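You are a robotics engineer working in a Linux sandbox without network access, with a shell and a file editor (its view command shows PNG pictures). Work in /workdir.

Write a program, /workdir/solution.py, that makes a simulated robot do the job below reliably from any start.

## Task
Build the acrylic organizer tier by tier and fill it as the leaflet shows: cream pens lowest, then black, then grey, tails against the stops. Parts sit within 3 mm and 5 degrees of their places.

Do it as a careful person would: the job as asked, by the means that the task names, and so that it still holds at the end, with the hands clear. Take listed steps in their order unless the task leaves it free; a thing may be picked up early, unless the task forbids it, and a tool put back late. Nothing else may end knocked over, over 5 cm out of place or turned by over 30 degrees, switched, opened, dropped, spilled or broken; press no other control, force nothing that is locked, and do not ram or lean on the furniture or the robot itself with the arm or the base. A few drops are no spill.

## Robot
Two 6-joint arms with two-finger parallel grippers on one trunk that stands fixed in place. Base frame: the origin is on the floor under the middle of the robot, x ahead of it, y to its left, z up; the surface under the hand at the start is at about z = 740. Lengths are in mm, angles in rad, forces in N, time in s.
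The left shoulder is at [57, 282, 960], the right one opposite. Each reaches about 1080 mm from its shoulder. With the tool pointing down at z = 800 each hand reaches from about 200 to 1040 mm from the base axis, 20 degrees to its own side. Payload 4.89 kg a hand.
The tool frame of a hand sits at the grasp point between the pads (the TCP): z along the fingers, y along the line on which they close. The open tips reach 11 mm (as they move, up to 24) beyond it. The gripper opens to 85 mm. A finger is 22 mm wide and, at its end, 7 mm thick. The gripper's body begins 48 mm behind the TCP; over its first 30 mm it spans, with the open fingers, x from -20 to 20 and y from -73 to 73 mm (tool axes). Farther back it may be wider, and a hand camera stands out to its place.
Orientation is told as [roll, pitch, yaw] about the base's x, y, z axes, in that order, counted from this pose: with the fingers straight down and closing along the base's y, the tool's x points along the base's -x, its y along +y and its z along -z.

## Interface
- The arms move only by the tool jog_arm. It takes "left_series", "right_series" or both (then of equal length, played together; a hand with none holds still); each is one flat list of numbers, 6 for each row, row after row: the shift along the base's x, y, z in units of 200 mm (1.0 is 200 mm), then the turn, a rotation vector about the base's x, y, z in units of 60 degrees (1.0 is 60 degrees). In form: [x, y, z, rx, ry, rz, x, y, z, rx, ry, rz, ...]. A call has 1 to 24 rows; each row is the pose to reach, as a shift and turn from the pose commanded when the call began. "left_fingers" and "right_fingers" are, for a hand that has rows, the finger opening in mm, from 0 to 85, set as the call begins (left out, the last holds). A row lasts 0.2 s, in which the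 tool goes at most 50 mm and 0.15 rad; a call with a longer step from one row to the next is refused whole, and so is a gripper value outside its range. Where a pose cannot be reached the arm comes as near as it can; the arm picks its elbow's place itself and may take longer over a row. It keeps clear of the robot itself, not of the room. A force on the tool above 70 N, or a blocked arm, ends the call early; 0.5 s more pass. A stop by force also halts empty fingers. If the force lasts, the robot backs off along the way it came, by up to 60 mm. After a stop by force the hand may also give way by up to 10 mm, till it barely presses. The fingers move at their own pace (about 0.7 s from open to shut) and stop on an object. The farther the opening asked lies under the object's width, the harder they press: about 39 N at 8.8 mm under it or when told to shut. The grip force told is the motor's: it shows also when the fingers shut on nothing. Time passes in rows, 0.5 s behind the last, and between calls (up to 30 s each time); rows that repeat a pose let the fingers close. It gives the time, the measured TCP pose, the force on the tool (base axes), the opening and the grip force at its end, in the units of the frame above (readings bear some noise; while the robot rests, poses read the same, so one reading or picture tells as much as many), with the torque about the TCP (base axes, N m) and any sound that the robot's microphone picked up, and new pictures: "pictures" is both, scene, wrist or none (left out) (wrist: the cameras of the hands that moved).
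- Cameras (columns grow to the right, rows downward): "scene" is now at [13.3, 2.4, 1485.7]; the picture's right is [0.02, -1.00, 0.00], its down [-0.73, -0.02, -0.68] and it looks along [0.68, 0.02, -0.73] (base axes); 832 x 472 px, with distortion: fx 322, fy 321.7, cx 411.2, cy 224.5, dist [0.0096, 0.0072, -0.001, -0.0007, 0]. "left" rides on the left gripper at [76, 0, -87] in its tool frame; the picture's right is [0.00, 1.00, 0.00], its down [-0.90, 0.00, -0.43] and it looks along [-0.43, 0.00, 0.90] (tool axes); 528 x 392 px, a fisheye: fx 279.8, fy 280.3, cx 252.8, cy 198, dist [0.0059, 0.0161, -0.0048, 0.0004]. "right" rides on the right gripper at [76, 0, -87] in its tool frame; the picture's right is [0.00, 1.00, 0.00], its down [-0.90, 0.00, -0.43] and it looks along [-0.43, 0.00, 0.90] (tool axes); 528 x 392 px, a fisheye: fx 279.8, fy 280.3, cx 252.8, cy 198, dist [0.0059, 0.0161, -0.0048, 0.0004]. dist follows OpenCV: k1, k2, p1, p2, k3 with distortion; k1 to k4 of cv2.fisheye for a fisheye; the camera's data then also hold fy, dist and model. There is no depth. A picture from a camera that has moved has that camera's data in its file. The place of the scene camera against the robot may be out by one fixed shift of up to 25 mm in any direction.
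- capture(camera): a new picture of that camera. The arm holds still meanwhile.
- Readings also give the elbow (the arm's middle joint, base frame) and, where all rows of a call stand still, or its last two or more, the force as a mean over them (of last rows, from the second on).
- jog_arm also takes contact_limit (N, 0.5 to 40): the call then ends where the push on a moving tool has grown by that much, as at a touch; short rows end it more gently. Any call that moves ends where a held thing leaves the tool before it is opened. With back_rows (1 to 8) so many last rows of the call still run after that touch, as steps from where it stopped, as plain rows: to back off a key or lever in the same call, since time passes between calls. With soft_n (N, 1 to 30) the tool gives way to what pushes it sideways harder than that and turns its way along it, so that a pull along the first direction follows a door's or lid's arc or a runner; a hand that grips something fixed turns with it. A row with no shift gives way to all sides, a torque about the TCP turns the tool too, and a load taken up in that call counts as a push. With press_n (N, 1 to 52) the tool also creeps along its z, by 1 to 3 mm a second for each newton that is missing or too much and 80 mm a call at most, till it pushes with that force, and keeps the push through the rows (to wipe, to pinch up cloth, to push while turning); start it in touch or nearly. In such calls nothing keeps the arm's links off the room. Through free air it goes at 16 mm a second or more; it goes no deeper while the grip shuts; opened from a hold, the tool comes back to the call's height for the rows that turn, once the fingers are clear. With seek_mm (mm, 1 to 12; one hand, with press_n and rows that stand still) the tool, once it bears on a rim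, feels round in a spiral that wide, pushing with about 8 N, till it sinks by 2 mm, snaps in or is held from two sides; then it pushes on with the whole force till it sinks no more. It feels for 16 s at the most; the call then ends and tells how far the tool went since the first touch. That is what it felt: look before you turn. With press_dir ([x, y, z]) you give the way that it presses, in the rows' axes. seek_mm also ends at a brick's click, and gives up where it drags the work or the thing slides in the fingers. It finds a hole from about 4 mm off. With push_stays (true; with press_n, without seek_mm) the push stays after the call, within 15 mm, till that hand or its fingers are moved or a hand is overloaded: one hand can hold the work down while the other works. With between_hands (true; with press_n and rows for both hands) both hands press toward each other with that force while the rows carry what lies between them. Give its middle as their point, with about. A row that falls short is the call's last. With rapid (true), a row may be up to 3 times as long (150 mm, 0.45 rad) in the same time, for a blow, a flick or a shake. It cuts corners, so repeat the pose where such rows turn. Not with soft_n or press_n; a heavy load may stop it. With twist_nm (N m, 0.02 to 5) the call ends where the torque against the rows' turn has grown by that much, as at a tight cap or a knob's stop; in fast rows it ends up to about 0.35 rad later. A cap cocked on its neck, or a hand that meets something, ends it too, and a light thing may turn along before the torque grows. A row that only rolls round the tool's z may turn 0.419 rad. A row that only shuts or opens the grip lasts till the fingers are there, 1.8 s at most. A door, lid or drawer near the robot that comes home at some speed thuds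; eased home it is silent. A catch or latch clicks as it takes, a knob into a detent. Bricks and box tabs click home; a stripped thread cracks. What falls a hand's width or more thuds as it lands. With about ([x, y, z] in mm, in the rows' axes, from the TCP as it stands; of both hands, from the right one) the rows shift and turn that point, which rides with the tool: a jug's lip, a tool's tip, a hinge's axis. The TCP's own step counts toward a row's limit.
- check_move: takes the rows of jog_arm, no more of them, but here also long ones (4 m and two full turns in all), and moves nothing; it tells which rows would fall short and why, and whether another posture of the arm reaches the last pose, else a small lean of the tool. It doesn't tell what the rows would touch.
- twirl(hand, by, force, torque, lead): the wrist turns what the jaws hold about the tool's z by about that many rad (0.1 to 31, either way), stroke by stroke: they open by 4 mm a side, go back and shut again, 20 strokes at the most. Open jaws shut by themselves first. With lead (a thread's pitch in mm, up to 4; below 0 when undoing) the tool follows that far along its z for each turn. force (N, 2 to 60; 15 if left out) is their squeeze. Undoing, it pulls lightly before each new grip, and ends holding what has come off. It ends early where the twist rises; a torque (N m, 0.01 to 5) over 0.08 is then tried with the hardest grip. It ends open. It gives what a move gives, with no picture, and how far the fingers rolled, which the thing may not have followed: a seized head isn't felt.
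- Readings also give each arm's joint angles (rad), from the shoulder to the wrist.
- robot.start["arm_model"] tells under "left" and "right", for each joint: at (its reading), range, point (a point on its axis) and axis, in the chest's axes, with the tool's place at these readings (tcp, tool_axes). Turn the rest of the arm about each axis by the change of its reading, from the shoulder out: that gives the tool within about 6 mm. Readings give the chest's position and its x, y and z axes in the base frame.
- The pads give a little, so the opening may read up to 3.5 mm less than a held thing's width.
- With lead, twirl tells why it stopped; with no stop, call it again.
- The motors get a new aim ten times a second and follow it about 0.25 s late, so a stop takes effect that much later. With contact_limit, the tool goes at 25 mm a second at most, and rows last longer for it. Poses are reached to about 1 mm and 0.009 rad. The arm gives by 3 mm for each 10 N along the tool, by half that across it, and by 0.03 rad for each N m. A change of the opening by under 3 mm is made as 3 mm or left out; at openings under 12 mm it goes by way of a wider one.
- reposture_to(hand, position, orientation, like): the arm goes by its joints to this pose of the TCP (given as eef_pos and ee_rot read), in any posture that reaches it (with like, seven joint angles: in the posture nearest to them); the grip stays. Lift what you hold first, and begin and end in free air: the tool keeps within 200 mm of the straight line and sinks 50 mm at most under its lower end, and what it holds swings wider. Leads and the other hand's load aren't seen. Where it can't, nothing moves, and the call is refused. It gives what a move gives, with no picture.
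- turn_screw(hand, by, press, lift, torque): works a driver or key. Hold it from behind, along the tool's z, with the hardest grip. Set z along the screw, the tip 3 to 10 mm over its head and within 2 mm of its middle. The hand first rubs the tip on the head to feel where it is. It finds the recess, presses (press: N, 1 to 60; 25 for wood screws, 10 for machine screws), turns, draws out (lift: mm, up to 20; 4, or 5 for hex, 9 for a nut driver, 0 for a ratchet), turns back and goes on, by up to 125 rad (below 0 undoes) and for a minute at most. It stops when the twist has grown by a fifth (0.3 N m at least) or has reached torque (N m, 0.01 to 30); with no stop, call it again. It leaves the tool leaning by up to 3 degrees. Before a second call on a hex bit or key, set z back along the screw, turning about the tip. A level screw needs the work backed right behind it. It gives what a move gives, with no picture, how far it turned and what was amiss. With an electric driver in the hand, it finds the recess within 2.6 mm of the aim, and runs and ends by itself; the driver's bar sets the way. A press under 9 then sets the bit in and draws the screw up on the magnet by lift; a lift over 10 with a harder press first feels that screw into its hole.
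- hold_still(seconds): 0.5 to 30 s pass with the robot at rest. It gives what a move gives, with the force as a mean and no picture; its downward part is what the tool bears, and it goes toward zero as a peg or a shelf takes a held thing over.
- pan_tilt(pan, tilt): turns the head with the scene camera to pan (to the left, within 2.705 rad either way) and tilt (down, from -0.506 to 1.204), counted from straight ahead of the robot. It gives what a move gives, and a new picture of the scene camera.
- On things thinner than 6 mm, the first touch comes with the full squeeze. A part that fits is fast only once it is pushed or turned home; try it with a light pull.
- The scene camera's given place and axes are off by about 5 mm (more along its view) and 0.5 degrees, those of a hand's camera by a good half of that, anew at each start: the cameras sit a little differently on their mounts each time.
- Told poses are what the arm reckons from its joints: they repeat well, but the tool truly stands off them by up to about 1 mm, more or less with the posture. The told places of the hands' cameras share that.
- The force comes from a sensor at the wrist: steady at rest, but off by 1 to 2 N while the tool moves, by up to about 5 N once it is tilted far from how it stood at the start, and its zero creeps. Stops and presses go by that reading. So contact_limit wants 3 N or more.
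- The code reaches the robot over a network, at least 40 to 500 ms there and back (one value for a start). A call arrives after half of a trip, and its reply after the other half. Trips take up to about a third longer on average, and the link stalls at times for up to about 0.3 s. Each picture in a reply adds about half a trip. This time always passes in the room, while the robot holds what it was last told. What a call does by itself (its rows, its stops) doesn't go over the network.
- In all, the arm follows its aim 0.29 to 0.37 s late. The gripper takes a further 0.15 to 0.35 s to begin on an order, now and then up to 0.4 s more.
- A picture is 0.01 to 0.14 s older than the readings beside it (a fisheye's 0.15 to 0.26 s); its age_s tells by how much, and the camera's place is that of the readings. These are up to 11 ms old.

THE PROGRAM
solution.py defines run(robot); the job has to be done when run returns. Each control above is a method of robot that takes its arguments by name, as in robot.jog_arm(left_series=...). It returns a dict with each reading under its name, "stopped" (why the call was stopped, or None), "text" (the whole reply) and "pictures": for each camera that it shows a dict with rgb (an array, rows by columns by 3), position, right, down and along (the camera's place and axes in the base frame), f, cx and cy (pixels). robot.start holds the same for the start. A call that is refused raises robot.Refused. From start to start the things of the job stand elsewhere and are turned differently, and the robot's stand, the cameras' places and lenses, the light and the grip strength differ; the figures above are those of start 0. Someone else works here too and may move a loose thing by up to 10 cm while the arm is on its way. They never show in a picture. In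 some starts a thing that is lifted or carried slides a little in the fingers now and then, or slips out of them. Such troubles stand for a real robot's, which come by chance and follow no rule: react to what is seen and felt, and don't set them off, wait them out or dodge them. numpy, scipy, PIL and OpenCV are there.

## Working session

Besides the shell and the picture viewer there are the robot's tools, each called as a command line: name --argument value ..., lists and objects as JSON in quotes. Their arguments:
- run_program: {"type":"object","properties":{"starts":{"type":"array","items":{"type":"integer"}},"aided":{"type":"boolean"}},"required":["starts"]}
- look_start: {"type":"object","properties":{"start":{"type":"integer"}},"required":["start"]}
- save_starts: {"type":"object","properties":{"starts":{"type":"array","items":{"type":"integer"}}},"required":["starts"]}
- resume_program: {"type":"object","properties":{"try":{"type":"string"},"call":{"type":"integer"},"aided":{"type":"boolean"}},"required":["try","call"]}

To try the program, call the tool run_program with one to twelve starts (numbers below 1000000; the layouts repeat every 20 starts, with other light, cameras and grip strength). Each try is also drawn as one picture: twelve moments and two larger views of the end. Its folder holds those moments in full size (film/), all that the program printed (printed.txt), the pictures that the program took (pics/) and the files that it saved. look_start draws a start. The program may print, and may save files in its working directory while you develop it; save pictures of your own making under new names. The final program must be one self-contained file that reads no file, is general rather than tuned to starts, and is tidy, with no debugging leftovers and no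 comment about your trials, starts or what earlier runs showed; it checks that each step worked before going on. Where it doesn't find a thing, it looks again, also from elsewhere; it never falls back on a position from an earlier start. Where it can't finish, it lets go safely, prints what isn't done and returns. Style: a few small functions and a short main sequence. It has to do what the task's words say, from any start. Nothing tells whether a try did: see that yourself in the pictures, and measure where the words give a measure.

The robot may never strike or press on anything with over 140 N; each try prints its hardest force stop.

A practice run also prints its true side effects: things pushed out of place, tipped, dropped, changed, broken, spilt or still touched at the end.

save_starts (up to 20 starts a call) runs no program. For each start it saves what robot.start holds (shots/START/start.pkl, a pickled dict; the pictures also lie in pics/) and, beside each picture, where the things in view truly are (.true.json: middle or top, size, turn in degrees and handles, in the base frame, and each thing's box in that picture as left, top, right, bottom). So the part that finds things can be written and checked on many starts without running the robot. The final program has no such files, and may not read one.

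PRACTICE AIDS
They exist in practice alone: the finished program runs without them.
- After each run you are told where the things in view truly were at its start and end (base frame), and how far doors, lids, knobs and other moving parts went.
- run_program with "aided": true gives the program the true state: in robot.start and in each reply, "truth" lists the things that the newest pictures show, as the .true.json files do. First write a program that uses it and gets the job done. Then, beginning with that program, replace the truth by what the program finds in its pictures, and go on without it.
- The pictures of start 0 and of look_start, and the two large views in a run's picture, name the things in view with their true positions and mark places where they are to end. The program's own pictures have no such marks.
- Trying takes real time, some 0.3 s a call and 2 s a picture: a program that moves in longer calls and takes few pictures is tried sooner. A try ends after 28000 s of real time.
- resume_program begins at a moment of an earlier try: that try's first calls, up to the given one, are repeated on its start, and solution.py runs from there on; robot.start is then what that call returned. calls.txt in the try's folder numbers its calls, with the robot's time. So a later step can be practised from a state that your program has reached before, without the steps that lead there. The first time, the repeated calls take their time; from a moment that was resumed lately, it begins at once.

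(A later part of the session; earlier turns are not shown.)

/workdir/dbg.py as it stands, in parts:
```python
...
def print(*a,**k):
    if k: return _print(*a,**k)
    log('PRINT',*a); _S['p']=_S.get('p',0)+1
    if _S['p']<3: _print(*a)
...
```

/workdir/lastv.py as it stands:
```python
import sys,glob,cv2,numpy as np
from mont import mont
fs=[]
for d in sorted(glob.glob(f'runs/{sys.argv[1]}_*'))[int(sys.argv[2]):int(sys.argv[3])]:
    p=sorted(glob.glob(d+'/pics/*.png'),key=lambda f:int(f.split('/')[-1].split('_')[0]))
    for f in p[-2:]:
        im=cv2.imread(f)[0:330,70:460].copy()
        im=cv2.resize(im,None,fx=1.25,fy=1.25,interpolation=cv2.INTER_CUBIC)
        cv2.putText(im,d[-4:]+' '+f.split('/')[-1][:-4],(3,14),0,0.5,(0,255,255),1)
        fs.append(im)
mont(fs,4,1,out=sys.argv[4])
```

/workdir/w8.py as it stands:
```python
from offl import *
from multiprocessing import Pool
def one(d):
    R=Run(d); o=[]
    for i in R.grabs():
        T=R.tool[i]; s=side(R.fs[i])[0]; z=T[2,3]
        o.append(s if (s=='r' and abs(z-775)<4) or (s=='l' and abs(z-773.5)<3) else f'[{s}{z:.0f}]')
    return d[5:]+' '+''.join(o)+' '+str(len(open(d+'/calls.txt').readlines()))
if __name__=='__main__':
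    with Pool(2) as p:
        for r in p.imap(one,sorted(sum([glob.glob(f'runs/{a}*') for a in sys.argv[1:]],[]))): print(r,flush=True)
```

run_program --starts '[9012,9013,9014,9015,9016,9017,9018,9019,9020,9021,9022,9023]'

```text
start 9012: the program ran to its end; ended at 1196 s after 558 calls; force stops 0; side effects: none; picture: runs/035_start9012/film.png
truly, at the start (base frame, mm): organizer base middle [539.0, 38.0, 760.0], turned 19.0 degrees; sign pen middle [472.0, -195.0, 756.0], turned 90.0 degrees; sign pen middle [628.0, -112.0, 756.0], turned -90.0 degrees; sign pen middle [627.0, -252.0, 756.0], turned 90.0 degrees; sign pen middle [472.0, -139.0, 756.0], turned 90.0 degrees; acrylic riser middle [449.0, 309.0, 769.0], turned -96.0 degrees; acrylic riser middle [585.0, 295.0, 769.0], turned -96.0 degrees; acrylic pen rest middle [461.0, 417.0, 757.0], turned -96.0 degrees; technical pen middle [472.0, -111.0, 756.0], turned 90.0 degrees; technical pen middle [628.0, -168.0, 756.0], turned 90.0 degrees; technical pen middle [472.0, -223.0, 756.0], turned -90.0 degrees; technical pen middle [628.0, -224.0, 756.0], turned 90.0 degrees; acrylic riser middle [446.0, 273.0, 769.0], turned -96.0 degrees; acrylic riser middle [581.0, 259.0, 769.0], turned -96.0 degrees; acrylic pen rest middle [596.0, 402.0, 757.0], turned -96.0 degrees; calligraphy pen middle [472.0, -167.0, 756.0], turned 90.0 degrees
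truly, at the end (base frame, mm): organizer base middle [538.0, 38.0, 760.0], turned 19.0 degrees; sign pen middle [556.0, 24.0, 776.0], turned -161.0 degrees; sign pen middle [531.0, 16.0, 776.0], turned -163.0 degrees; sign pen middle [581.0, 33.0, 776.0], turned -161.0 degrees; sign pen middle [507.0, 8.0, 776.0], turned -161.0 degrees; acrylic riser middle [605.0, 61.0, 825.0], turned -161.0 degrees; acrylic riser middle [605.0, 60.0, 783.0], turned -162.0 degrees; acrylic pen rest middle [538.0, 39.0, 851.0], turned 19.0 degrees; technical pen middle [507.0, 9.0, 818.0], turned -161.0 degrees; technical pen middle [531.0, 17.0, 818.0], turned -162.0 degrees; technical pen middle [555.0, 25.0, 818.0], turned -162.0 degrees; technical pen middle [581.0, 34.0, 818.0], turned -161.0 degrees; acrylic riser middle [472.0, 16.0, 825.0], turned -162.0 degrees; acrylic riser middle [472.0, 16.0, 783.0], turned -161.0 degrees; acrylic pen rest middle [538.0, 38.0, 809.0], turned 19.0 degrees; calligraphy pen middle [507.0, 9.0, 860.0], turned -162.0 degrees

start 9013: the program ran to its end; ended at 1169 s after 573 calls; force stops 0; side effects: none; picture: runs/035_start9013/film.png
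truly, at the start (base frame, mm): organizer base middle [541.0, 113.0, 760.0], turned 88.0 degrees; sign pen middle [502.0, -144.0, 756.0], turned 89.0 degrees; sign pen middle [659.0, -62.0, 756.0], turned -91.0 degrees; sign pen middle [657.0, -202.0, 756.0], turned 89.0 degrees; sign pen middle [502.0, -88.0, 756.0], turned 89.0 degrees; acrylic riser middle [531.0, 357.0, 769.0], turned -87.0 degrees; acrylic riser middle [666.0, 364.0, 769.0], turned -87.0 degrees; acrylic pen rest middle [524.0, 464.0, 757.0], turned -87.0 degrees; technical pen middle [503.0, -60.0, 756.0], turned 89.0 degrees; technical pen middle [658.0, -118.0, 756.0], turned 89.0 degrees; technical pen middle [501.0, -172.0, 756.0], turned -91.0 degrees; technical pen middle [657.0, -174.0, 756.0], turned 89.0 degrees; acrylic riser middle [533.0, 321.0, 769.0], turned -87.0 degrees; acrylic riser middle [668.0, 329.0, 769.0], turned -87.0 degrees; acrylic pen rest middle [660.0, 472.0, 757.0], turned -87.0 degrees; calligraphy pen middle [502.0, -116.0, 756.0], turned 89.0 degrees
truly, at the end (base frame, mm): organizer base middle [541.0, 112.0, 760.0], turned 88.0 degrees; sign pen middle [560.0, 124.0, 776.0], turned -91.0 degrees; sign pen middle [559.0, 99.0, 776.0], turned -92.0 degrees; sign pen middle [558.0, 72.0, 776.0], turned -91.0 degrees; acrylic riser middle [539.0, 42.0, 825.0], turned -92.0 degrees; acrylic riser middle [543.0, 182.0, 825.0], turned -92.0 degrees; acrylic pen rest middle [541.0, 112.0, 809.0], turned 88.0 degrees; technical pen middle [558.0, 71.0, 818.0], turned -92.0 degrees; technical pen middle [559.0, 99.0, 818.0], turned -92.0 degrees; technical pen middle [559.0, 123.0, 818.0], turned -91.0 degrees; technical pen middle [560.0, 150.0, 818.0],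 turned -92.0 degrees; acrylic riser middle [539.0, 42.0, 783.0], turned -92.0 degrees; acrylic riser middle [543.0, 182.0, 783.0], turned -92.0 degrees; acrylic pen rest middle [541.0, 111.0, 851.0], turned 88.0 degrees; calligraphy pen middle [559.0, 72.0, 860.0], turned -92.0 degrees; calligraphy pen middle [561.0, 150.0, 860.0], turned -90.0 degrees

start 9014: the program ran to its end; ended at 1146 s after 560 calls; force stops 0; side effects: none; picture: runs/035_start9014/film.png
truly, at the start (base frame, mm): organizer base middle [525.0, -22.0, 760.0], turned -166.0 degrees; sign pen middle [464.0, -270.0, 756.0], turned 91.0 degrees; sign pen middle [618.0, -183.0, 756.0], turned -89.0 degrees; sign pen middle [620.0, -323.0, 756.0], turned 91.0 degrees; sign pen middle [463.0, -214.0, 756.0], turned 91.0 degrees; acrylic riser middle [476.0, 271.0, 769.0], turned -93.0 degrees; acrylic riser middle [611.0, 265.0, 769.0], turned -93.0 degrees; acrylic pen rest middle [480.0, 379.0, 757.0], turned -93.0 degrees; technical pen middle [462.0, -186.0, 756.0], turned 91.0 degrees; technical pen middle [619.0, -239.0, 756.0], turned 91.0 degrees; technical pen middle [464.0, -298.0, 756.0], turned -89.0 degrees; technical pen middle [620.0, -295.0, 756.0], turned 91.0 degrees; acrylic riser middle [474.0, 235.0, 769.0], turned -93.0 degrees; acrylic riser middle [610.0, 229.0, 769.0], turned -93.0 degrees; acrylic pen rest middle [616.0, 373.0, 757.0], turned -93.0 degrees; calligraphy pen middle [463.0, -242.0, 756.0], turned 91.0 degrees
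truly, at the end (base frame, mm): organizer base middle [525.0, -22.0, 760.0], turned -166.0 degrees; sign pen middle [509.0, -7.0, 776.0], turned 13.0 degrees; sign pen middle [534.0, -1.0, 776.0], turned 14.0 degrees; sign pen middle [483.0, -14.0, 776.0], turned 14.0 degrees; sign pen middle [559.0, 5.0, 776.0], turned 14.0 degrees; acrylic riser middle [458.0, -40.0, 825.0], turned 14.0 degrees; acrylic riser middle [593.0, -7.0, 825.0], turned 14.0 degrees; acrylic pen rest middle [526.0, -23.0, 809.0], turned -166.0 degrees; technical pen middle [560.0, 4.0, 818.0], turned 13.0 degrees; technical pen middle [535.0, -2.0, 818.0], turned 15.0 degrees; technical pen middle [509.0, -9.0, 818.0], turned 13.0 degrees; technical pen middle [484.0, -15.0, 818.0], turned 15.0 degrees; acrylic riser middle [458.0, -39.0, 783.0], turned 14.0 degrees; acrylic riser middle [594.0, -6.0, 783.0], turned 14.0 degrees; acrylic pen rest middle [526.0, -24.0, 851.0], turned -166.0 degrees; calligraphy pen middle [559.0, 3.0, 860.0], turned 14.0 degrees

start 9015: the program ran to its end; ended at 1242 s after 579 calls; force stops 0; side effects: none; picture: runs/035_start9015/film.png
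truly, at the start (base frame, mm): organizer base middle [620.0, -52.0, 760.0], turned 175.0 degrees; sign pen middle [472.0, -303.0, 756.0], turned 90.0 degrees; sign pen middle [628.0, -218.0, 756.0], turned -90.0 degrees; sign pen middle [629.0, -358.0, 756.0], turned 90.0 degrees; sign pen middle [472.0, -247.0, 756.0], turned 90.0 degrees; acrylic riser middle [467.0, 220.0, 769.0], turned -93.0 degrees; acrylic riser middle [603.0, 213.0, 769.0], turned -93.0 degrees; acrylic pen rest middle [472.0, 328.0, 757.0], turned -93.0 degrees; technical pen middle [472.0, -219.0, 756.0], turned 90.0 degrees; technical pen middle [628.0, -274.0, 756.0], turned 90.0 degrees; technical pen middle [472.0, -331.0, 756.0], turned -90.0 degrees; technical pen middle [628.0, -330.0, 756.0], turned 90.0 degrees; acrylic riser middle [465.0, 184.0, 769.0], turned -93.0 degrees; acrylic riser middle [601.0, 177.0, 769.0], turned -93.0 degrees; acrylic pen rest middle [608.0, 321.0, 757.0], turned -93.0 degrees; calligraphy pen middle [472.0, -275.0, 756.0], turned 90.0 degrees
truly, at the end (base frame, mm): organizer base middle [620.0, -52.0, 760.0], turned 175.0 degrees; sign pen middle [609.0, -33.0, 776.0], turned -5.0 degrees; sign pen middle [661.0, -37.0, 776.0], turned -6.0 degrees; sign pen middle [583.0, -30.0, 776.0], turned -4.0 degrees; sign pen middle [635.0, -34.0, 776.0], turned -4.0 degrees; acrylic riser middle [690.0, -59.0, 825.0], turned -5.0 degrees; acrylic riser middle [551.0, -46.0, 783.0], turned -5.0 degrees; acrylic pen rest middle [621.0, -53.0, 851.0], turned 175.0 degrees; technical pen middle [660.0, -37.0, 818.0], turned -7.0 degrees; technical pen middle [634.0, -35.0, 818.0], turned -6.0 degrees; technical pen middle [583.0, -31.0, 818.0], turned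 -4.0 degrees; technical pen middle [609.0, -33.0, 818.0], turned -5.0 degrees; acrylic riser middle [551.0, -47.0, 825.0], turned -5.0 degrees; acrylic riser middle [690.0, -58.0, 783.0], turned -5.0 degrees; acrylic pen rest middle [620.0, -53.0, 809.0], turned 175.0 degrees; calligraphy pen middle [635.0, -35.0, 860.0], turned -6.0 degrees

start 9016: the program ran to its end; ended at 1083 s after 553 calls; force stops 0; side effects: none; picture: runs/035_start9016/film.png
truly, at the start (base frame, mm): organizer base middle [644.0, 68.0, 760.0], turned -22.0 degrees; sign pen middle [561.0, -184.0, 756.0], turned 85.0 degrees; sign pen middle [724.0, -115.0, 756.0], turned -95.0 degrees; sign pen middle [711.0, -255.0, 756.0], turned 85.0 degrees; sign pen middle [566.0, -128.0, 756.0], turned 85.0 degrees; acrylic riser middle [558.0, 309.0, 769.0], turned -86.0 degrees; acrylic riser middle [694.0, 319.0, 769.0], turned -86.0 degrees; acrylic pen rest middle [551.0, 417.0, 757.0], turned -86.0 degrees; technical pen middle [569.0, -101.0, 756.0], turned 85.0 degrees; technical pen middle [719.0, -171.0, 756.0], turned 85.0 degrees; technical pen middle [559.0, -212.0, 756.0], turned -95.0 degrees; technical pen middle [714.0, -227.0, 756.0], turned 85.0 degrees; acrylic riser middle [561.0, 273.0, 769.0], turned -86.0 degrees; acrylic riser middle [696.0, 283.0, 769.0], turned -86.0 degrees; acrylic pen rest middle [686.0, 426.0, 757.0], turned -86.0 degrees; calligraphy pen middle [564.0, -156.0, 756.0], turned 85.0 degrees
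truly, at the end (base frame, mm): organizer base middle [644.0, 68.0, 760.0], turned -22.0 degrees; sign pen middle [626.0, 56.0, 776.0], turned 158.0 degrees; sign pen middle [649.0, 45.0, 776.0], turned 157.0 degrees; sign pen middle [674.0, 36.0, 776.0], turned 158.0 degrees; sign pen middle [601.0, 65.0, 776.0], turned 158.0 degrees; acrylic riser middle [578.0, 93.0, 825.0], turned 159.0 degrees; acrylic riser middle [708.0, 42.0, 825.0], turned 159.0 degrees; acrylic pen rest middle [643.0, 68.0, 851.0], turned -21.0 degrees; technical pen middle [600.0, 66.0, 818.0], turned 157.0 degrees; technical pen middle [625.0, 56.0, 818.0], turned 158.0 degrees; technical pen middle [648.0, 46.0, 818.0], turned 158.0 degrees; technical pen middle [672.0, 37.0, 818.0], turned 158.0 degrees; acrylic riser middle [579.0, 94.0, 783.0], turned 158.0 degrees; acrylic riser middle [708.0, 42.0, 783.0], turned 158.0 degrees; acrylic pen rest middle [643.0, 68.0, 809.0], turned -22.0 degrees; calligraphy pen middle [601.0, 65.0, 860.0], turned 158.0 degrees

start 9017: the program ran to its end; ended at 1321 s after 674 calls; force stops 0; side effects: none; picture: runs/035_start9017/film.png
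truly, at the start (base frame, mm): organizer base middle [616.0, 74.0, 760.0], turned 137.0 degrees; sign pen middle [622.0, -186.0, 756.0], turned 90.0 degrees; sign pen middle [778.0, -102.0, 756.0], turned -90.0 degrees; sign pen middle [778.0, -242.0, 756.0], turned 90.0 degrees; sign pen middle [622.0, -130.0, 756.0], turned 90.0 degrees; acrylic riser middle [627.0, 309.0, 769.0], turned -86.0 degrees; acrylic riser middle [763.0, 318.0, 769.0], turned -86.0 degrees; acrylic pen rest middle [620.0, 416.0, 757.0], turned -86.0 degrees; technical pen middle [622.0, -102.0, 756.0], turned 90.0 degrees; technical pen middle [778.0, -158.0, 756.0], turned 90.0 degrees; technical pen middle [622.0, -214.0, 756.0], turned -90.0 degrees; technical pen middle [778.0, -214.0, 756.0], turned 90.0 degrees; acrylic riser middle [630.0, 273.0, 769.0], turned -86.0 degrees; acrylic riser middle [766.0, 282.0, 769.0], turned -86.0 degrees; acrylic pen rest middle [755.0, 426.0, 757.0], turned -86.0 degrees; calligraphy pen middle [622.0, -158.0, 756.0], turned 90.0 degrees
truly, at the end (base frame, mm): organizer base middle [616.0, 73.0, 760.0], turned 136.0 degrees; sign pen middle [638.0, 77.0, 776.0], turned -44.0 degrees; sign pen middle [620.0, 95.0, 776.0], turned -44.0 degrees; sign pen middle [601.0, 113.0, 776.0], turned -43.0 degrees; sign pen middle [657.0, 59.0, 776.0], turned -45.0 degrees; acrylic riser middle [566.0, 121.0, 783.0], turned -44.0 degrees; acrylic riser middle [565.0, 121.0, 825.0], turned -44.0 degrees; acrylic pen rest middle [616.0, 72.0, 809.0], turned 136.0 degrees; technical pen middle [656.0, 58.0, 818.0], turned -44.0 degrees; technical pen middle [638.0, 76.0, 818.0], turned -46.0 degrees; technical pen middle [619.0, 94.0, 818.0], turned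 -43.0 degrees; technical pen middle [601.0, 112.0, 818.0], turned -44.0 degrees; acrylic riser middle [667.0, 24.0, 783.0], turned -44.0 degrees; acrylic riser middle [666.0, 23.0, 825.0], turned -44.0 degrees; acrylic pen rest middle [615.0, 72.0, 851.0], turned 136.0 degrees; calligraphy pen middle [656.0, 58.0, 860.0], turned -45.0 degrees

start 9018: the program ran to its end; ended at 1226 s after 588 calls; force stops 0; side effects: none; picture: runs/035_start9018/film.png
truly, at the start (base frame, mm): organizer base middle [695.0, 167.0, 760.0], turned 149.0 degrees; sign pen middle [549.0, -123.0, 756.0], turned 90.0 degrees; sign pen middle [705.0, -41.0, 756.0], turned -90.0 degrees; sign pen middle [704.0, -181.0, 756.0], turned 90.0 degrees; sign pen middle [549.0, -67.0, 756.0], turned 90.0 degrees; acrylic riser middle [556.0, 417.0, 769.0], turned -94.0 degrees; acrylic riser middle [692.0, 409.0, 769.0], turned -94.0 degrees; acrylic pen rest middle [563.0, 525.0, 757.0], turned -94.0 degrees; technical pen middle [549.0, -39.0, 756.0], turned 90.0 degrees; technical pen middle [705.0, -97.0, 756.0], turned 90.0 degrees; technical pen middle [549.0, -151.0, 756.0], turned -90.0 degrees; technical pen middle [705.0, -153.0, 756.0], turned 90.0 degrees; acrylic riser middle [554.0, 381.0, 769.0], turned -94.0 degrees; acrylic riser middle [690.0, 373.0, 769.0], turned -94.0 degrees; acrylic pen rest middle [699.0, 516.0, 757.0], turned -94.0 degrees; calligraphy pen middle [549.0, -95.0, 756.0], turned 90.0 degrees
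truly, at the end (base frame, mm): organizer base middle [696.0, 167.0, 760.0], turned 149.0 degrees; sign pen middle [672.0, 202.0, 776.0], turned -31.0 degrees; sign pen middle [739.0, 162.0, 776.0], turned -31.0 degrees; sign pen middle [695.0, 189.0, 776.0], turned -31.0 degrees; sign pen middle [717.0, 176.0, 776.0], turned -31.0 degrees; acrylic riser middle [636.0, 201.0, 825.0], turned -31.0 degrees; acrylic riser middle [636.0, 202.0, 783.0], turned -31.0 degrees; acrylic pen rest middle [696.0, 165.0, 851.0], turned 149.0 degrees; technical pen middle [717.0, 174.0, 818.0], turned -31.0 degrees; technical pen middle [739.0, 161.0, 818.0], turned -31.0 degrees; technical pen middle [672.0, 201.0, 818.0], turned -31.0 degrees; technical pen middle [694.0, 188.0, 818.0], turned -32.0 degrees; acrylic riser middle [756.0, 130.0, 825.0], turned -31.0 degrees; acrylic riser middle [756.0, 130.0, 783.0], turned -31.0 degrees; acrylic pen rest middle [696.0, 165.0, 809.0], turned 149.0 degrees; calligraphy pen middle [694.0, 187.0, 860.0], turned -32.0 degrees

start 9019: the program ran to its end; ended at 1203 s after 633 calls; force stops 0; side effects: none; picture: runs/035_start9019/film.png
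truly, at the start (base frame, mm): organizer base middle [561.0, 198.0, 760.0], turned -172.0 degrees; sign pen middle [501.0, -100.0, 756.0], turned 89.0 degrees; sign pen middle [658.0, -17.0, 756.0], turned -91.0 degrees; sign pen middle [657.0, -157.0, 756.0], turned 89.0 degrees; sign pen middle [502.0, -44.0, 756.0], turned 89.0 degrees; acrylic riser middle [527.0, 417.0, 769.0], turned -90.0 degrees; acrylic riser middle [663.0, 417.0, 769.0], turned -90.0 degrees; acrylic pen rest middle [527.0, 525.0, 757.0], turned -90.0 degrees; technical pen middle [502.0, -16.0, 756.0], turned 89.0 degrees; technical pen middle [658.0, -73.0, 756.0], turned 89.0 degrees; technical pen middle [501.0, -128.0, 756.0], turned -91.0 degrees; technical pen middle [657.0, -129.0, 756.0], turned 89.0 degrees; acrylic riser middle [527.0, 381.0, 769.0], turned -90.0 degrees; acrylic riser middle [663.0, 381.0, 769.0], turned -90.0 degrees; acrylic pen rest middle [663.0, 525.0, 757.0], turned -90.0 degrees; calligraphy pen middle [502.0, -72.0, 756.0], turned 89.0 degrees
truly, at the end (base frame, mm): organizer base middle [563.0, 196.0, 760.0], turned -173.0 degrees; sign pen middle [548.0, 213.0, 776.0], turned 7.0 degrees; sign pen middle [573.0, 216.0, 776.0], turned 7.0 degrees; sign pen middle [521.0, 209.0, 776.0], turned 7.0 degrees; sign pen middle [599.0, 219.0, 776.0], turned 7.0 degrees; acrylic riser middle [633.0, 204.0, 825.0], turned 7.0 degrees; acrylic riser middle [494.0, 186.0, 825.0], turned 8.0 degrees; acrylic pen rest middle [564.0, 195.0, 851.0], turned -173.0 degrees; technical pen middle [600.0, 218.0, 818.0], turned 6.0 degrees; technical pen middle [574.0, 215.0, 818.0], turned 6.0 degrees; technical pen middle [548.0, 212.0, 818.0], turned 6.0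 degrees; technical pen middle [523.0, 208.0, 818.0], turned 8.0 degrees; acrylic riser middle [633.0, 205.0, 783.0], turned 7.0 degrees; acrylic riser middle [494.0, 187.0, 783.0], turned 7.0 degrees; acrylic pen rest middle [564.0, 195.0, 809.0], turned -173.0 degrees; calligraphy pen middle [599.0, 218.0, 860.0], turned 5.0 degrees

start 9020: the program ran to its end; ended at 1300 s after 618 calls; force stops 0; side effects: none; picture: runs/035_start9020/film.png
truly, at the start (base frame, mm): organizer base middle [698.0, 79.0, 760.0], turned -180.0 degrees; sign pen middle [610.0, -243.0, 756.0], turned 92.0 degrees; sign pen middle [762.0, -153.0, 756.0], turned -88.0 degrees; sign pen middle [768.0, -293.0, 756.0], turned 92.0 degrees; sign pen middle [607.0, -187.0, 756.0], turned 92.0 degrees; acrylic riser middle [613.0, 272.0, 769.0], turned -91.0 degrees; acrylic riser middle [749.0, 269.0, 769.0], turned -91.0 degrees; acrylic pen rest middle [616.0, 380.0, 757.0], turned -91.0 degrees; technical pen middle [606.0, -159.0, 756.0], turned 92.0 degrees; technical pen middle [764.0, -209.0, 756.0], turned 92.0 degrees; technical pen middle [611.0, -271.0, 756.0], turned -88.0 degrees; technical pen middle [767.0, -265.0, 756.0], turned 92.0 degrees; acrylic riser middle [612.0, 236.0, 769.0], turned -91.0 degrees; acrylic riser middle [748.0, 233.0, 769.0], turned -91.0 degrees; acrylic pen rest middle [752.0, 377.0, 757.0], turned -91.0 degrees; calligraphy pen middle [609.0, -215.0, 756.0], turned 92.0 degrees
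truly, at the end (base frame, mm): organizer base middle [602.0, 77.0, 760.0], turned -178.0 degrees; sign pen middle [589.0, 94.0, 776.0], turned 2.0 degrees; sign pen middle [614.0, 96.0, 776.0], turned 2.0 degrees; sign pen middle [563.0, 94.0, 776.0], turned 2.0 degrees; sign pen middle [640.0, 96.0, 776.0], turned 2.0 degrees; acrylic riser middle [532.0, 74.0, 783.0], turned 2.0 degrees; acrylic riser middle [532.0, 74.0, 825.0], turned 2.0 degrees; acrylic pen rest middle [602.0, 76.0, 809.0], turned -178.0 degrees; technical pen middle [640.0, 95.0, 818.0], turned 3.0 degrees; technical pen middle [615.0, 95.0, 818.0], turned 2.0 degrees; technical pen middle [589.0, 94.0, 818.0], turned 1.0 degrees; technical pen middle [563.0, 93.0, 818.0], turned 2.0 degrees; acrylic riser middle [672.0, 79.0, 783.0], turned 2.0 degrees; acrylic riser middle [672.0, 78.0, 825.0], turned 2.0 degrees; acrylic pen rest middle [603.0, 76.0, 851.0], turned -178.0 degrees; calligraphy pen middle [641.0, 95.0, 860.0], turned 1.0 degrees

start 9021: the program ran to its end; ended at 1414 s after 639 calls; force stops 0; side effects: none; picture: runs/035_start9021/film.png
truly, at the start (base frame, mm): organizer base middle [506.0, 180.0, 760.0], turned 23.0 degrees; sign pen middle [450.0, -131.0, 756.0], turned 87.0 degrees; sign pen middle [610.0, -56.0, 756.0], turned -93.0 degrees; sign pen middle [602.0, -196.0, 756.0], turned 87.0 degrees; sign pen middle [453.0, -75.0, 756.0], turned 87.0 degrees; acrylic riser middle [482.0, 411.0, 769.0], turned -89.0 degrees; acrylic riser middle [618.0, 412.0, 769.0], turned -89.0 degrees; acrylic pen rest middle [481.0, 519.0, 757.0], turned -89.0 degrees; technical pen middle [455.0, -47.0, 756.0], turned 87.0 degrees; technical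 pen middle [607.0, -112.0, 756.0], turned 87.0 degrees; technical pen middle [448.0, -159.0, 756.0], turned -93.0 degrees; technical pen middle [604.0, -168.0, 756.0], turned 87.0 degrees; acrylic riser middle [483.0, 375.0, 769.0], turned -89.0 degrees; acrylic riser middle [619.0, 376.0, 769.0], turned -89.0 degrees; acrylic pen rest middle [617.0, 520.0, 757.0], turned -89.0 degrees; calligraphy pen middle [451.0, -103.0, 756.0], turned 87.0 degrees
truly, at the end (base frame, mm): organizer base middle [504.0, 180.0, 760.0], turned 23.0 degrees; sign pen middle [522.0, 168.0, 776.0], turned -157.0 degrees; sign pen middle [499.0, 158.0, 776.0], turned -158.0 degrees; sign pen middle [547.0, 179.0, 776.0], turned -157.0 degrees; sign pen middle [475.0, 148.0, 776.0], turned -156.0 degrees; acrylic riser middle [439.0, 154.0, 825.0], turned -157.0 degrees; acrylic riser middle [568.0, 208.0, 825.0], turned -157.0 degrees; acrylic pen rest middle [503.0, 181.0, 851.0], turned 23.0 degrees; technical pen middle [474.0, 149.0, 818.0], turned -157.0 degrees; technical pen middle [498.0, 159.0, 818.0], turned -158.0 degrees; technical pen middle [522.0, 169.0, 818.0], turned -157.0 degrees; technical pen middle [546.0, 180.0, 818.0], turned -156.0 degrees; acrylic riser middle [439.0, 153.0, 783.0], turned -157.0 degrees; acrylic riser middle [568.0, 208.0, 783.0], turned -157.0 degrees; acrylic pen rest middle [503.0, 181.0, 809.0], turned 23.0 degrees; calligraphy pen middle [475.0, 149.0, 860.0], turned -159.0 degrees

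start 9022: the program ran to its end; ended at 1266 s after 565 calls; force stops 0; side effects: none; picture: runs/035_start9022/film.png
truly, at the start (base frame, mm): organizer base middle [587.0, 101.0, 760.0], turned -104.0 degrees; sign pen middle [508.0, -144.0, 756.0], turned 82.0 degrees; sign pen middle [674.0, -82.0, 756.0], turned -98.0 degrees; sign pen middle [655.0, -220.0, 756.0], turned 82.0 degrees; sign pen middle [515.0, -88.0, 756.0], turned 82.0 degrees; acrylic riser middle [539.0, 364.0, 769.0], turned -90.0 degrees; acrylic riser middle [675.0, 363.0, 769.0], turned -90.0 degrees; acrylic pen rest middle [539.0, 472.0, 757.0], turned -90.0 degrees; technical pen middle [519.0, -61.0, 756.0], turned 82.0 degrees; technical pen middle [666.0, -137.0, 756.0], turned 82.0 degrees; technical pen middle [504.0, -172.0, 756.0], turned -98.0 degrees; technical pen middle [658.0, -193.0, 756.0], turned 82.0 degrees; acrylic riser middle [539.0, 328.0, 769.0], turned -90.0 degrees; acrylic riser middle [675.0, 327.0, 769.0], turned -90.0 degrees; acrylic pen rest middle [675.0, 471.0, 757.0], turned -90.0 degrees; calligraphy pen middle [511.0, -116.0, 756.0], turned 82.0 degrees
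truly, at the end (base frame, mm): organizer base middle [589.0, 101.0, 760.0], turned -104.0 degrees; sign pen middle [568.0, 93.0, 776.0], turned 76.0 degrees; sign pen middle [574.0, 118.0, 776.0], turned 76.0 degrees; sign pen middle [561.0, 68.0, 776.0], turned 76.0 degrees; sign pen middle [580.0, 144.0, 776.0], turned 75.0 degrees; acrylic riser middle [607.0, 169.0, 825.0], turned -104.0 degrees; acrylic riser middle [573.0, 33.0, 825.0], turned -104.0 degrees; acrylic pen rest middle [590.0, 101.0, 809.0], turned -104.0 degrees; technical pen middle [581.0, 143.0, 818.0], turned 75.0 degrees; technical pen middle [575.0, 118.0, 818.0], turned 75.0 degrees; technical pen middle [569.0, 93.0, 818.0], turned 76.0 degrees; technical pen middle [562.0, 68.0, 818.0], turned 76.0 degrees; acrylic riser middle [606.0, 169.0, 783.0], turned -104.0 degrees; acrylic riser middle [572.0, 33.0, 783.0], turned -104.0 degrees; acrylic pen rest middle [590.0, 101.0, 851.0], turned -104.0 degrees; calligraphy pen middle [582.0, 143.0, 860.0], turned 75.0 degrees

start 9023: the program ran to its end; ended at 1118 s after 569 calls; force stops 0; side effects: none; picture: runs/035_start9023/film.png
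truly, at the start (base frame, mm): organizer base middle [476.0, 123.0, 760.0], turned -76.0 degrees; sign pen middle [452.0, -169.0, 756.0], turned 86.0 degrees; sign pen middle [613.0, -96.0, 756.0], turned -94.0 degrees; sign pen middle [603.0, -236.0, 756.0], turned 86.0 degrees; sign pen middle [456.0, -113.0, 756.0], turned 86.0 degrees; acrylic riser middle [456.0, 377.0, 769.0], turned -95.0 degrees; acrylic riser middle [591.0, 364.0, 769.0], turned -95.0 degrees; acrylic pen rest middle [465.0, 484.0, 757.0], turned -95.0 degrees; technical pen middle [458.0, -85.0, 756.0], turned 86.0 degrees; technical pen middle [609.0, -152.0, 756.0], turned 86.0 degrees; technical pen middle [450.0, -197.0, 756.0], turned -94.0 degrees; technical pen middle [605.0, -208.0, 756.0], turned 86.0 degrees; acrylic riser middle [452.0, 341.0, 769.0], turned -95.0 degrees; acrylic riser middle [588.0, 329.0, 769.0], turned -95.0 degrees; acrylic pen rest middle [601.0, 472.0, 757.0], turned -95.0 degrees; calligraphy pen middle [454.0, -141.0, 756.0], turned 86.0 degrees
truly, at the end (base frame, mm): organizer base middle [477.0, 124.0, 760.0], turned -76.0 degrees; sign pen middle [462.0, 107.0, 776.0], turned 105.0 degrees; sign pen middle [455.0, 133.0, 776.0], turned 104.0 degrees; sign pen middle [468.0, 81.0, 776.0], turned 103.0 degrees; sign pen middle [449.0, 158.0, 776.0], turned 103.0 degrees; acrylic riser middle [493.0, 56.0, 825.0], turned 104.0 degrees; acrylic riser middle [460.0, 192.0, 825.0], turned 104.0 degrees; acrylic pen rest middle [477.0, 125.0, 851.0], turned -76.0 degrees; technical pen middle [450.0, 158.0, 818.0], turned 102.0 degrees; technical pen middle [456.0, 132.0, 818.0], turned 102.0 degrees; technical pen middle [462.0, 108.0, 818.0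], turned 103.0 degrees; technical pen middle [469.0, 82.0, 818.0], turned 102.0 degrees; acrylic riser middle [460.0, 192.0, 783.0], turned 104.0 degrees; acrylic riser middle [493.0, 56.0, 783.0], turned 104.0 degrees; acrylic pen rest middle [477.0, 125.0, 809.0], turned -76.0 degrees; calligraphy pen middle [450.0, 158.0, 860.0], turned 101.0 degrees
```

```bash
cd /workdir && wc -c runs/035*/printed.txt | tail -13 | awk '{printf "%s ", $1}'; echo; cat runs/035*/printed.txt | sort | uniq -c | head; SOL=v/cand2.py python3 meas.py 035 2>&1 | cut -c1-200; SOL=v/cand2.py python3 w8.py 035; SOL=v/cand2.py python3 lastv.py 035 0 12 v/a.png; cat lastv.py | head -20
```

```text
< truncated: earlier output is in /tmp/bash_jobs.1000/cc86526f439c/stdout >
5 1.1
9015 t0 212_left   |-0.6  2.0  0.6 0.5 |-0.7 -0.3 -0.3 0.8 |-0.5 -0.2 -0.4 1.5 |-0.1 -0.4 -0.1 1.9 |-0.7 -0.3 -0.1 0.4 | 0.3  0.2  0.2 0.3
9015 t1 426_left   |-0.0 -0.6 -0.7 0.6 | 0.6 -0.6 -0.9 1.1 | 0.2 -0.5 -0.8 1.3 |-0.2 -0.5 -0.7 1.2 |-0.5 -0.3 -0.3 0.6 |-0.6  0.4  0.1 0.2
9015 t2 622_left   |-0.1 -0.4 -0.4 1.3 | 0.2 -0.4 -0.8 1.0 |-0.4 -0.4 -0.8 0.8 |-0.1 -0.3 -0.5 1.3 |-0.3  0.6 -0.4 0.7 | 0.4  0.6 -0.3 0.7
9016 t0 208_left   |-0.1 -0.9  0.5 0.2 | 0.4  1.4  0.2 0.4 |-0.1 -0.8 -0.1 0.9 | 0.6  1.4  0.4 0.4 |-0.1 -0.4  0.2 0.3 | 0.3 -0.4 -0.2 0.2
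9016 t1 404_left   |-0.4 -0.7 -1.9 0.8 | 0.2 -0.7 -1.9 0.8 |-0.2 -0.7 -1.8 0.7 |-0.2 -0.8 -1.3 0.1 |-0.2 -1.6 -1.5 0.4 | 0.7 -1.5 -1.2 0.4
9016 t2 595_left   | 0.4 -0.7 -0.1 0.2 | 0.5 -0.8  0.2 0.2 |-0.6 -0.6 -0.0 0.5 |-0.5  1.7  0.6 0.2 | 0.1  0.1 -0.2 0.6 |-0.1  0.8  0.5 0.7
9017 t0 267_left   |-0.3 -0.4 -0.6 0.9 |-0.1 -0.3 -0.8 1.2 |-0.5 -0.5 -1.1 1.3 |-0.2 -0.5 -0.9 1.1 | 0.1  0.1 -0.3 0.3 |-0.3  0.4 -0.4 0.4
9017 t1 488_left   | 0.4 -0.6 -0.6 0.5 | 0.3 -0.6 -0.9 1.1 |-0.5 -0.6 -0.8 1.2 |-0.4 -0.7 -0.4 1.3 |-0.3 -0.3 -0.8 0.4 |-0.5  0.2  0.5 0.5
9017 t2 719_left   | 0.4 -0.6  0.8 0.6 | 0.2 -0.5  0.6 0.1 | 0.5 -0.5  0.6 0.5 | 0.1 -0.3  0.5 0.6 |-0.7 -1.1  1.0 0.9 |-0.1 -0.8  0.1 0.7
9018 t0 242_left   |-0.2  1.2  0.2 0.2 |-0.2  1.8  0.4 0.1 |-0.4  2.2  0.7 0.4 |-0.2 -0.5  0.6 0.3 |-0.4  0.4  0.1 0.1 |-0.6 -0.1  0.0 0.5
9018 t1 438_left   | 0.2 -0.8 -1.1 1.2 |-0.3 -0.9 -1.0 1.2 | 0.5 -0.8 -1.2 1.7 | 0.8 -0.7 -0.6 1.2 | 0.2 -0.3 -0.3 0.6 | 0.3 -0.2 -0.2 0.1
9018 t2 632_left   | 0.6  0.0  0.5 0.7 | 0.2  0.0  0.5 0.0 |-0.0 -0.7  0.6 0.4 |-0.4  0.2  0.7 0.5 | 0.5 -0.5  0.5 0.5 |-0.5 -1.0  0.7 0.8
9019 t0 250_left   |-0.1  1.6 -0.3 0.5 |-0.4 -0.5 -1.3 1.3 |-0.5  1.2 -0.2 0.3 | 0.4  0.5 -0.4 0.9 |-0.8  0.1 -0.6 0.1 | 0.3  0.1 -0.5 0.6
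9019 t1 478_left   |-0.0 -0.7 -1.3 1.5 |-0.1 -0.6 -1.2 1.6 | 0.7 -0.7 -1.1 1.7 |-0.0 -0.6 -0.9 1.3 |-0.2 -1.0 -0.5 0.2 | 0.8 -0.3 -0.2 0.5
9019 t2 677_left   | 0.4 -0.6 -0.3 1.0 | 0.3 -0.5 -0.7 1.5 |-0.6 -0.5 -0.6 1.6 |-0.2 -0.6 -0.3 1.7 |-0.7  0.0 -0.0 0.7 |-0.4  0.1  0.4 0.4
9020 t0 251_left   |-0.2 -0.4 -0.4 1.3 |-0.6  1.0 -0.0 0.4 |-0.7  0.1 -0.3 1.2 |-0.4  0.2  0.5 1.5 | 0.1  0.1 -0.7 0.4 |-0.5 -0.1  0.8 0.2
9020 t1 466_left   | 0.2 -0.8 -0.9 1.1 |-0.4 -0.8 -0.8 1.0 |-0.2 -0.7 -0.2 1.0 |-0.2 -0.8  0.6 0.6 | 0.4 -0.5 -1.1 0.3 |-0.7  0.0  1.1 0.6
9020 t2 659_left   | 0.6  0.2  0.2 0.2 |-0.6 -0.0  0.1 0.0 |-0.6  0.1 -0.1 0.4 | 0.1 -0.2 -0.0 0.3 | 0.5 -0.7  0.2 0.6 | 0.2 -0.9 -0.1 0.3
9021 t0 218_left   | 0.0 -0.3 -0.1 0.7 |-0.4 -0.6 -0.2 0.9 |-0.6 -0.6 -0.1 0.9 |-0.0 -0.5 -0.3 1.9 |-0.1  0.2 -0.4 0.8 |-0.0 -0.2  0.5 0.6
9021 t1 473_left   |-0.4 -0.7  0.3 0.1 |-0.4  1.6  0.4 0.2 |-0.5 -0.7  0.2 0.7 |-0.3 -0.8  0.5 0.3 |-0.4 -1.0 -0.2 0.2 | 0.2 -0.5  0.9 0.9
9021 t2 688_left   | 0.7  2.0  0.9 0.3 |-0.5 -0.4  1.0 0.4 |-0.5  1.6  0.8 0.5 |-0.4 -0.5  1.1 0.3 | 0.9  0.6  0.6 0.3 | 0.3  0.9  0.8 0.8
9022 t0 212_left   |-0.6  0.2 -0.7 0.4 |-0.1  0.3 -0.9 0.3 |-0.3  0.3 -0.8 0.7 |-0.3  0.3 -0.8 0.7 |-0.6  0.8 -0.6 0.4 | 0.1  0.3 -1.1 0.5
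9022 t1 410_left   | 0.6 -0.8  0.3 0.3 | 0.3 -0.7  0.3 0.2 |-0.2 -0.8  0.5 0.2 | 0.0  0.2  0.6 0.6 | 0.1 -1.2  0.3 0.4 |-0.1 -1.8  0.4 0.8
9022 t2 610_left   | 0.1 -0.6  0.1 0.3 |-0.4 -1.4 -0.0 0.1 | 0.2 -0.0 -0.2 0.2 |-0.5  0.2 -0.4 0.3 | 0.0 -1.0  0.2 0.8 |-0.3 -0.9 -0.5 0.7
9023 t0 214_left   |-0.4 -0.2 -0.1 0.4 |-0.6 -0.4  0.1 0.3 |-0.6 -0.4  0.1 0.2 | 0.3  1.5  0.7 0.3 |-0.5 -0.5  0.1 0.4 | 0.3 -0.1  0.2 0.2
9023 t1 413_left   | 0.7 -0.5  0.1 0.1 | 0.8 -0.5 -0.4 0.8 |-0.4 -0.6  0.2 0.2 | 0.7 -0.5  0.4 0.1 | 0.2 -0.7  0.1 0.5 | 0.9 -0.9  0.1 0.3
9023 t2 609_left   | 0.1 -0.3 -0.5 0.8 |-0.1 -0.2 -0.5 0.6 | 0.5 -0.2 -0.6 0.4 | 0.5 -0.2 -0.6 0.8 | 0.2 -0.8 -0.4 0.7 | 0.8 -0.0 -0.3 0.6
035_start9012 rrrrlllrrrrlllrrrrll 558
035_start9013 rrrrlllrrrrlllrrrrll 573
035_start9014 rrrrlllrrrrlllrrrrll 560
035_start9015 rrrrlllrrrrlllrrrrll 579
035_start9016 rrrrlllrrrrlllrrrrll 553
035_start9017 lrrrrlllrrrrlllrrrrll[l767] 674
Still running in the background as job /tmp/bash_jobs.1000/cc86526f439c (pid 14027).
```

View /workdir/v/a.png

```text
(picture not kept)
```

```bash
cd /workdir; F=/tmp/bash_jobs.1000/cc86526f439c/stdout; head -14 $F | cut -c1-170; grep 035_start $F; echo; grep -E '^90[0-9]+ t' $F | python3 -c "
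import sys,re,numpy as np
A=np.array([[float(x) for x in re.findall(r'-?\d+\.\d',c)] for l in sys.stdin for c in l.split('|')[1:]]); print(len(A),'parts; worst mm',np.linalg.norm(A[:,:3],axis=1).max().round(1),'worst deg',A[:,3].max())"
```

```text
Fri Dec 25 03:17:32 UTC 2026
0 0 0 0 0 0 0 0 0 0 0 0 0 
9012 t0 208_left   |-0.2  2.6  1.5 0.1 |-0.6 -0.5  0.7 0.6 |-0.6 -0.6  1.2 0.2 |-0.2  2.0  1.7 1.0 | 0.4  0.3  0.7 0.4 |-0.4 -0.0  0.8 0.3
9012 t1 409_left   |-0.2 -0.6 -0.9 1.1 | 0.0 -0.6 -0.7 1.0 |-0.4 -0.7 -0.4 0.7 | 0.4 -0.6 -0.6 1.5 |-0.2 -1.1 -0.1 0.4 | 0.3 -0.9 -0.1 0.3
9012 t2 601_left   |-0.7 -0.5 -0.4 1.4 |-0.5 -0.6 -0.1 0.3 | 0.1 -0.6  0.0 0.2 | 0.4 -0.6  0.3 0.5 |-0.4  0.2  0.1 0.7 | 0.5  0.2  0.1 0.7
9013 t0 216_left   |-0.5  1.5  0.5 0.2 |-0.3 -0.5 -0.4 0.9 |-0.5 -0.4 -0.2 0.9 | 0.1 -0.6 -0.5 1.3 | 0.3 -0.2 -0.2 0.2 |-0.2 -0.1 -0.1 0.4
9013 t1 419_left   | 0.6 -0.5 -0.1 1.1 | 0.5 -0.6  0.1 0.8 |-0.5 -0.7  0.2 0.4 |-0.1 -0.7  0.1 0.4 | 0.7 -0.7  0.4 0.6 | 0.4 -0.1  0.2 0.2
9013 t2 615_left   | 0.5 -0.6  0.1 1.2 | 0.5  1.4  0.5 0.3 |-0.5 -0.4  0.1 0.9 | 0.3  2.0  0.6 0.2 | 0.8  0.3  0.7 0.8 | 0.7  1.2  0.4 0.5
9014 t0 208_left   |-0.7 -0.5 -0.2 2.0 |-0.7 -0.3 -0.3 1.2 |-0.5 -0.6 -0.7 1.7 | 0.2  1.9  0.9 0.6 | 0.2  0.2 -0.4 0.4 |-0.6  0.5  0.4 0.3
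9014 t1 405_left   |-0.8 -0.9 -1.4 1.3 |-0.4 -0.8 -1.0 1.5 | 0.3 -0.8 -0.6 1.8 |-0.1 -0.9  0.5 0.3 |-0.1 -0.6 -0.6 0.5 |-0.1  0.2  1.0 0.8
9014 t2 602_left   |-0.6 -0.8 -0.9 1.0 | 0.5 -0.8 -0.9 0.8 | 0.4  2.3 -0.0 0.3 | 0.4 -0.8  0.2 0.6 |-0.8 -0.6 -1.1 0.9 |-0.5  0.1  0.5 1.1
9015 t0 212_left   |-0.6  2.0  0.6 0.5 |-0.7 -0.3 -0.3 0.8 |-0.5 -0.2 -0.4 1.5 |-0.1 -0.4 -0.1 1.9 |-0.7 -0.3 -0.1 0.4 | 0.3  0.2  0.2 0.3
9015 t1 426_left   |-0.0 -0.6 -0.7 0.6 | 0.6 -0.6 -0.9 1.1 | 0.2 -0.5 -0.8 1.3 |-0.2 -0.5 -0.7 1.2 |-0.5 -0.3 -0.3 0.6 |-0.6  0.4  0.1 0.2
9015 t2 622_left   |-0.1 -0.4 -0.4 1.3 | 0.2 -0.4 -0.8 1.0 |-0.4 -0.4 -0.8 0.8 |-0.1 -0.3 -0.5 1.3 |-0.3  0.6 -0.4 0.7 | 0.4  0.6 -0.3 0.7
035_start9012 rrrrlllrrrrlllrrrrll 558
035_start9013 rrrrlllrrrrlllrrrrll 573
035_start9014 rrrrlllrrrrlllrrrrll 560
035_start9015 rrrrlllrrrrlllrrrrll 579
035_start9016 rrrrlllrrrrlllrrrrll 553
035_start9017 lrrrrlllrrrrlllrrrrll[l767] 674
035_start9018 lrrrrlllrrrrlllrrrrl[l769] 588
035_start9019 lrrrrlllrrrrlllrrrrl[l765] 633
035_start9020 lrrrrlllrrrrlllrrrrl[l768] 618
035_start9021 rrrrlllrrrrlllrrrrll 639
035_start9022 rrrrlllrrrrlllrrrrll 565
035_start9023 rrrrlllrrrrlllr[r771]rrll 569

216 parts; worst mm 3.0 worst deg 2.0
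```

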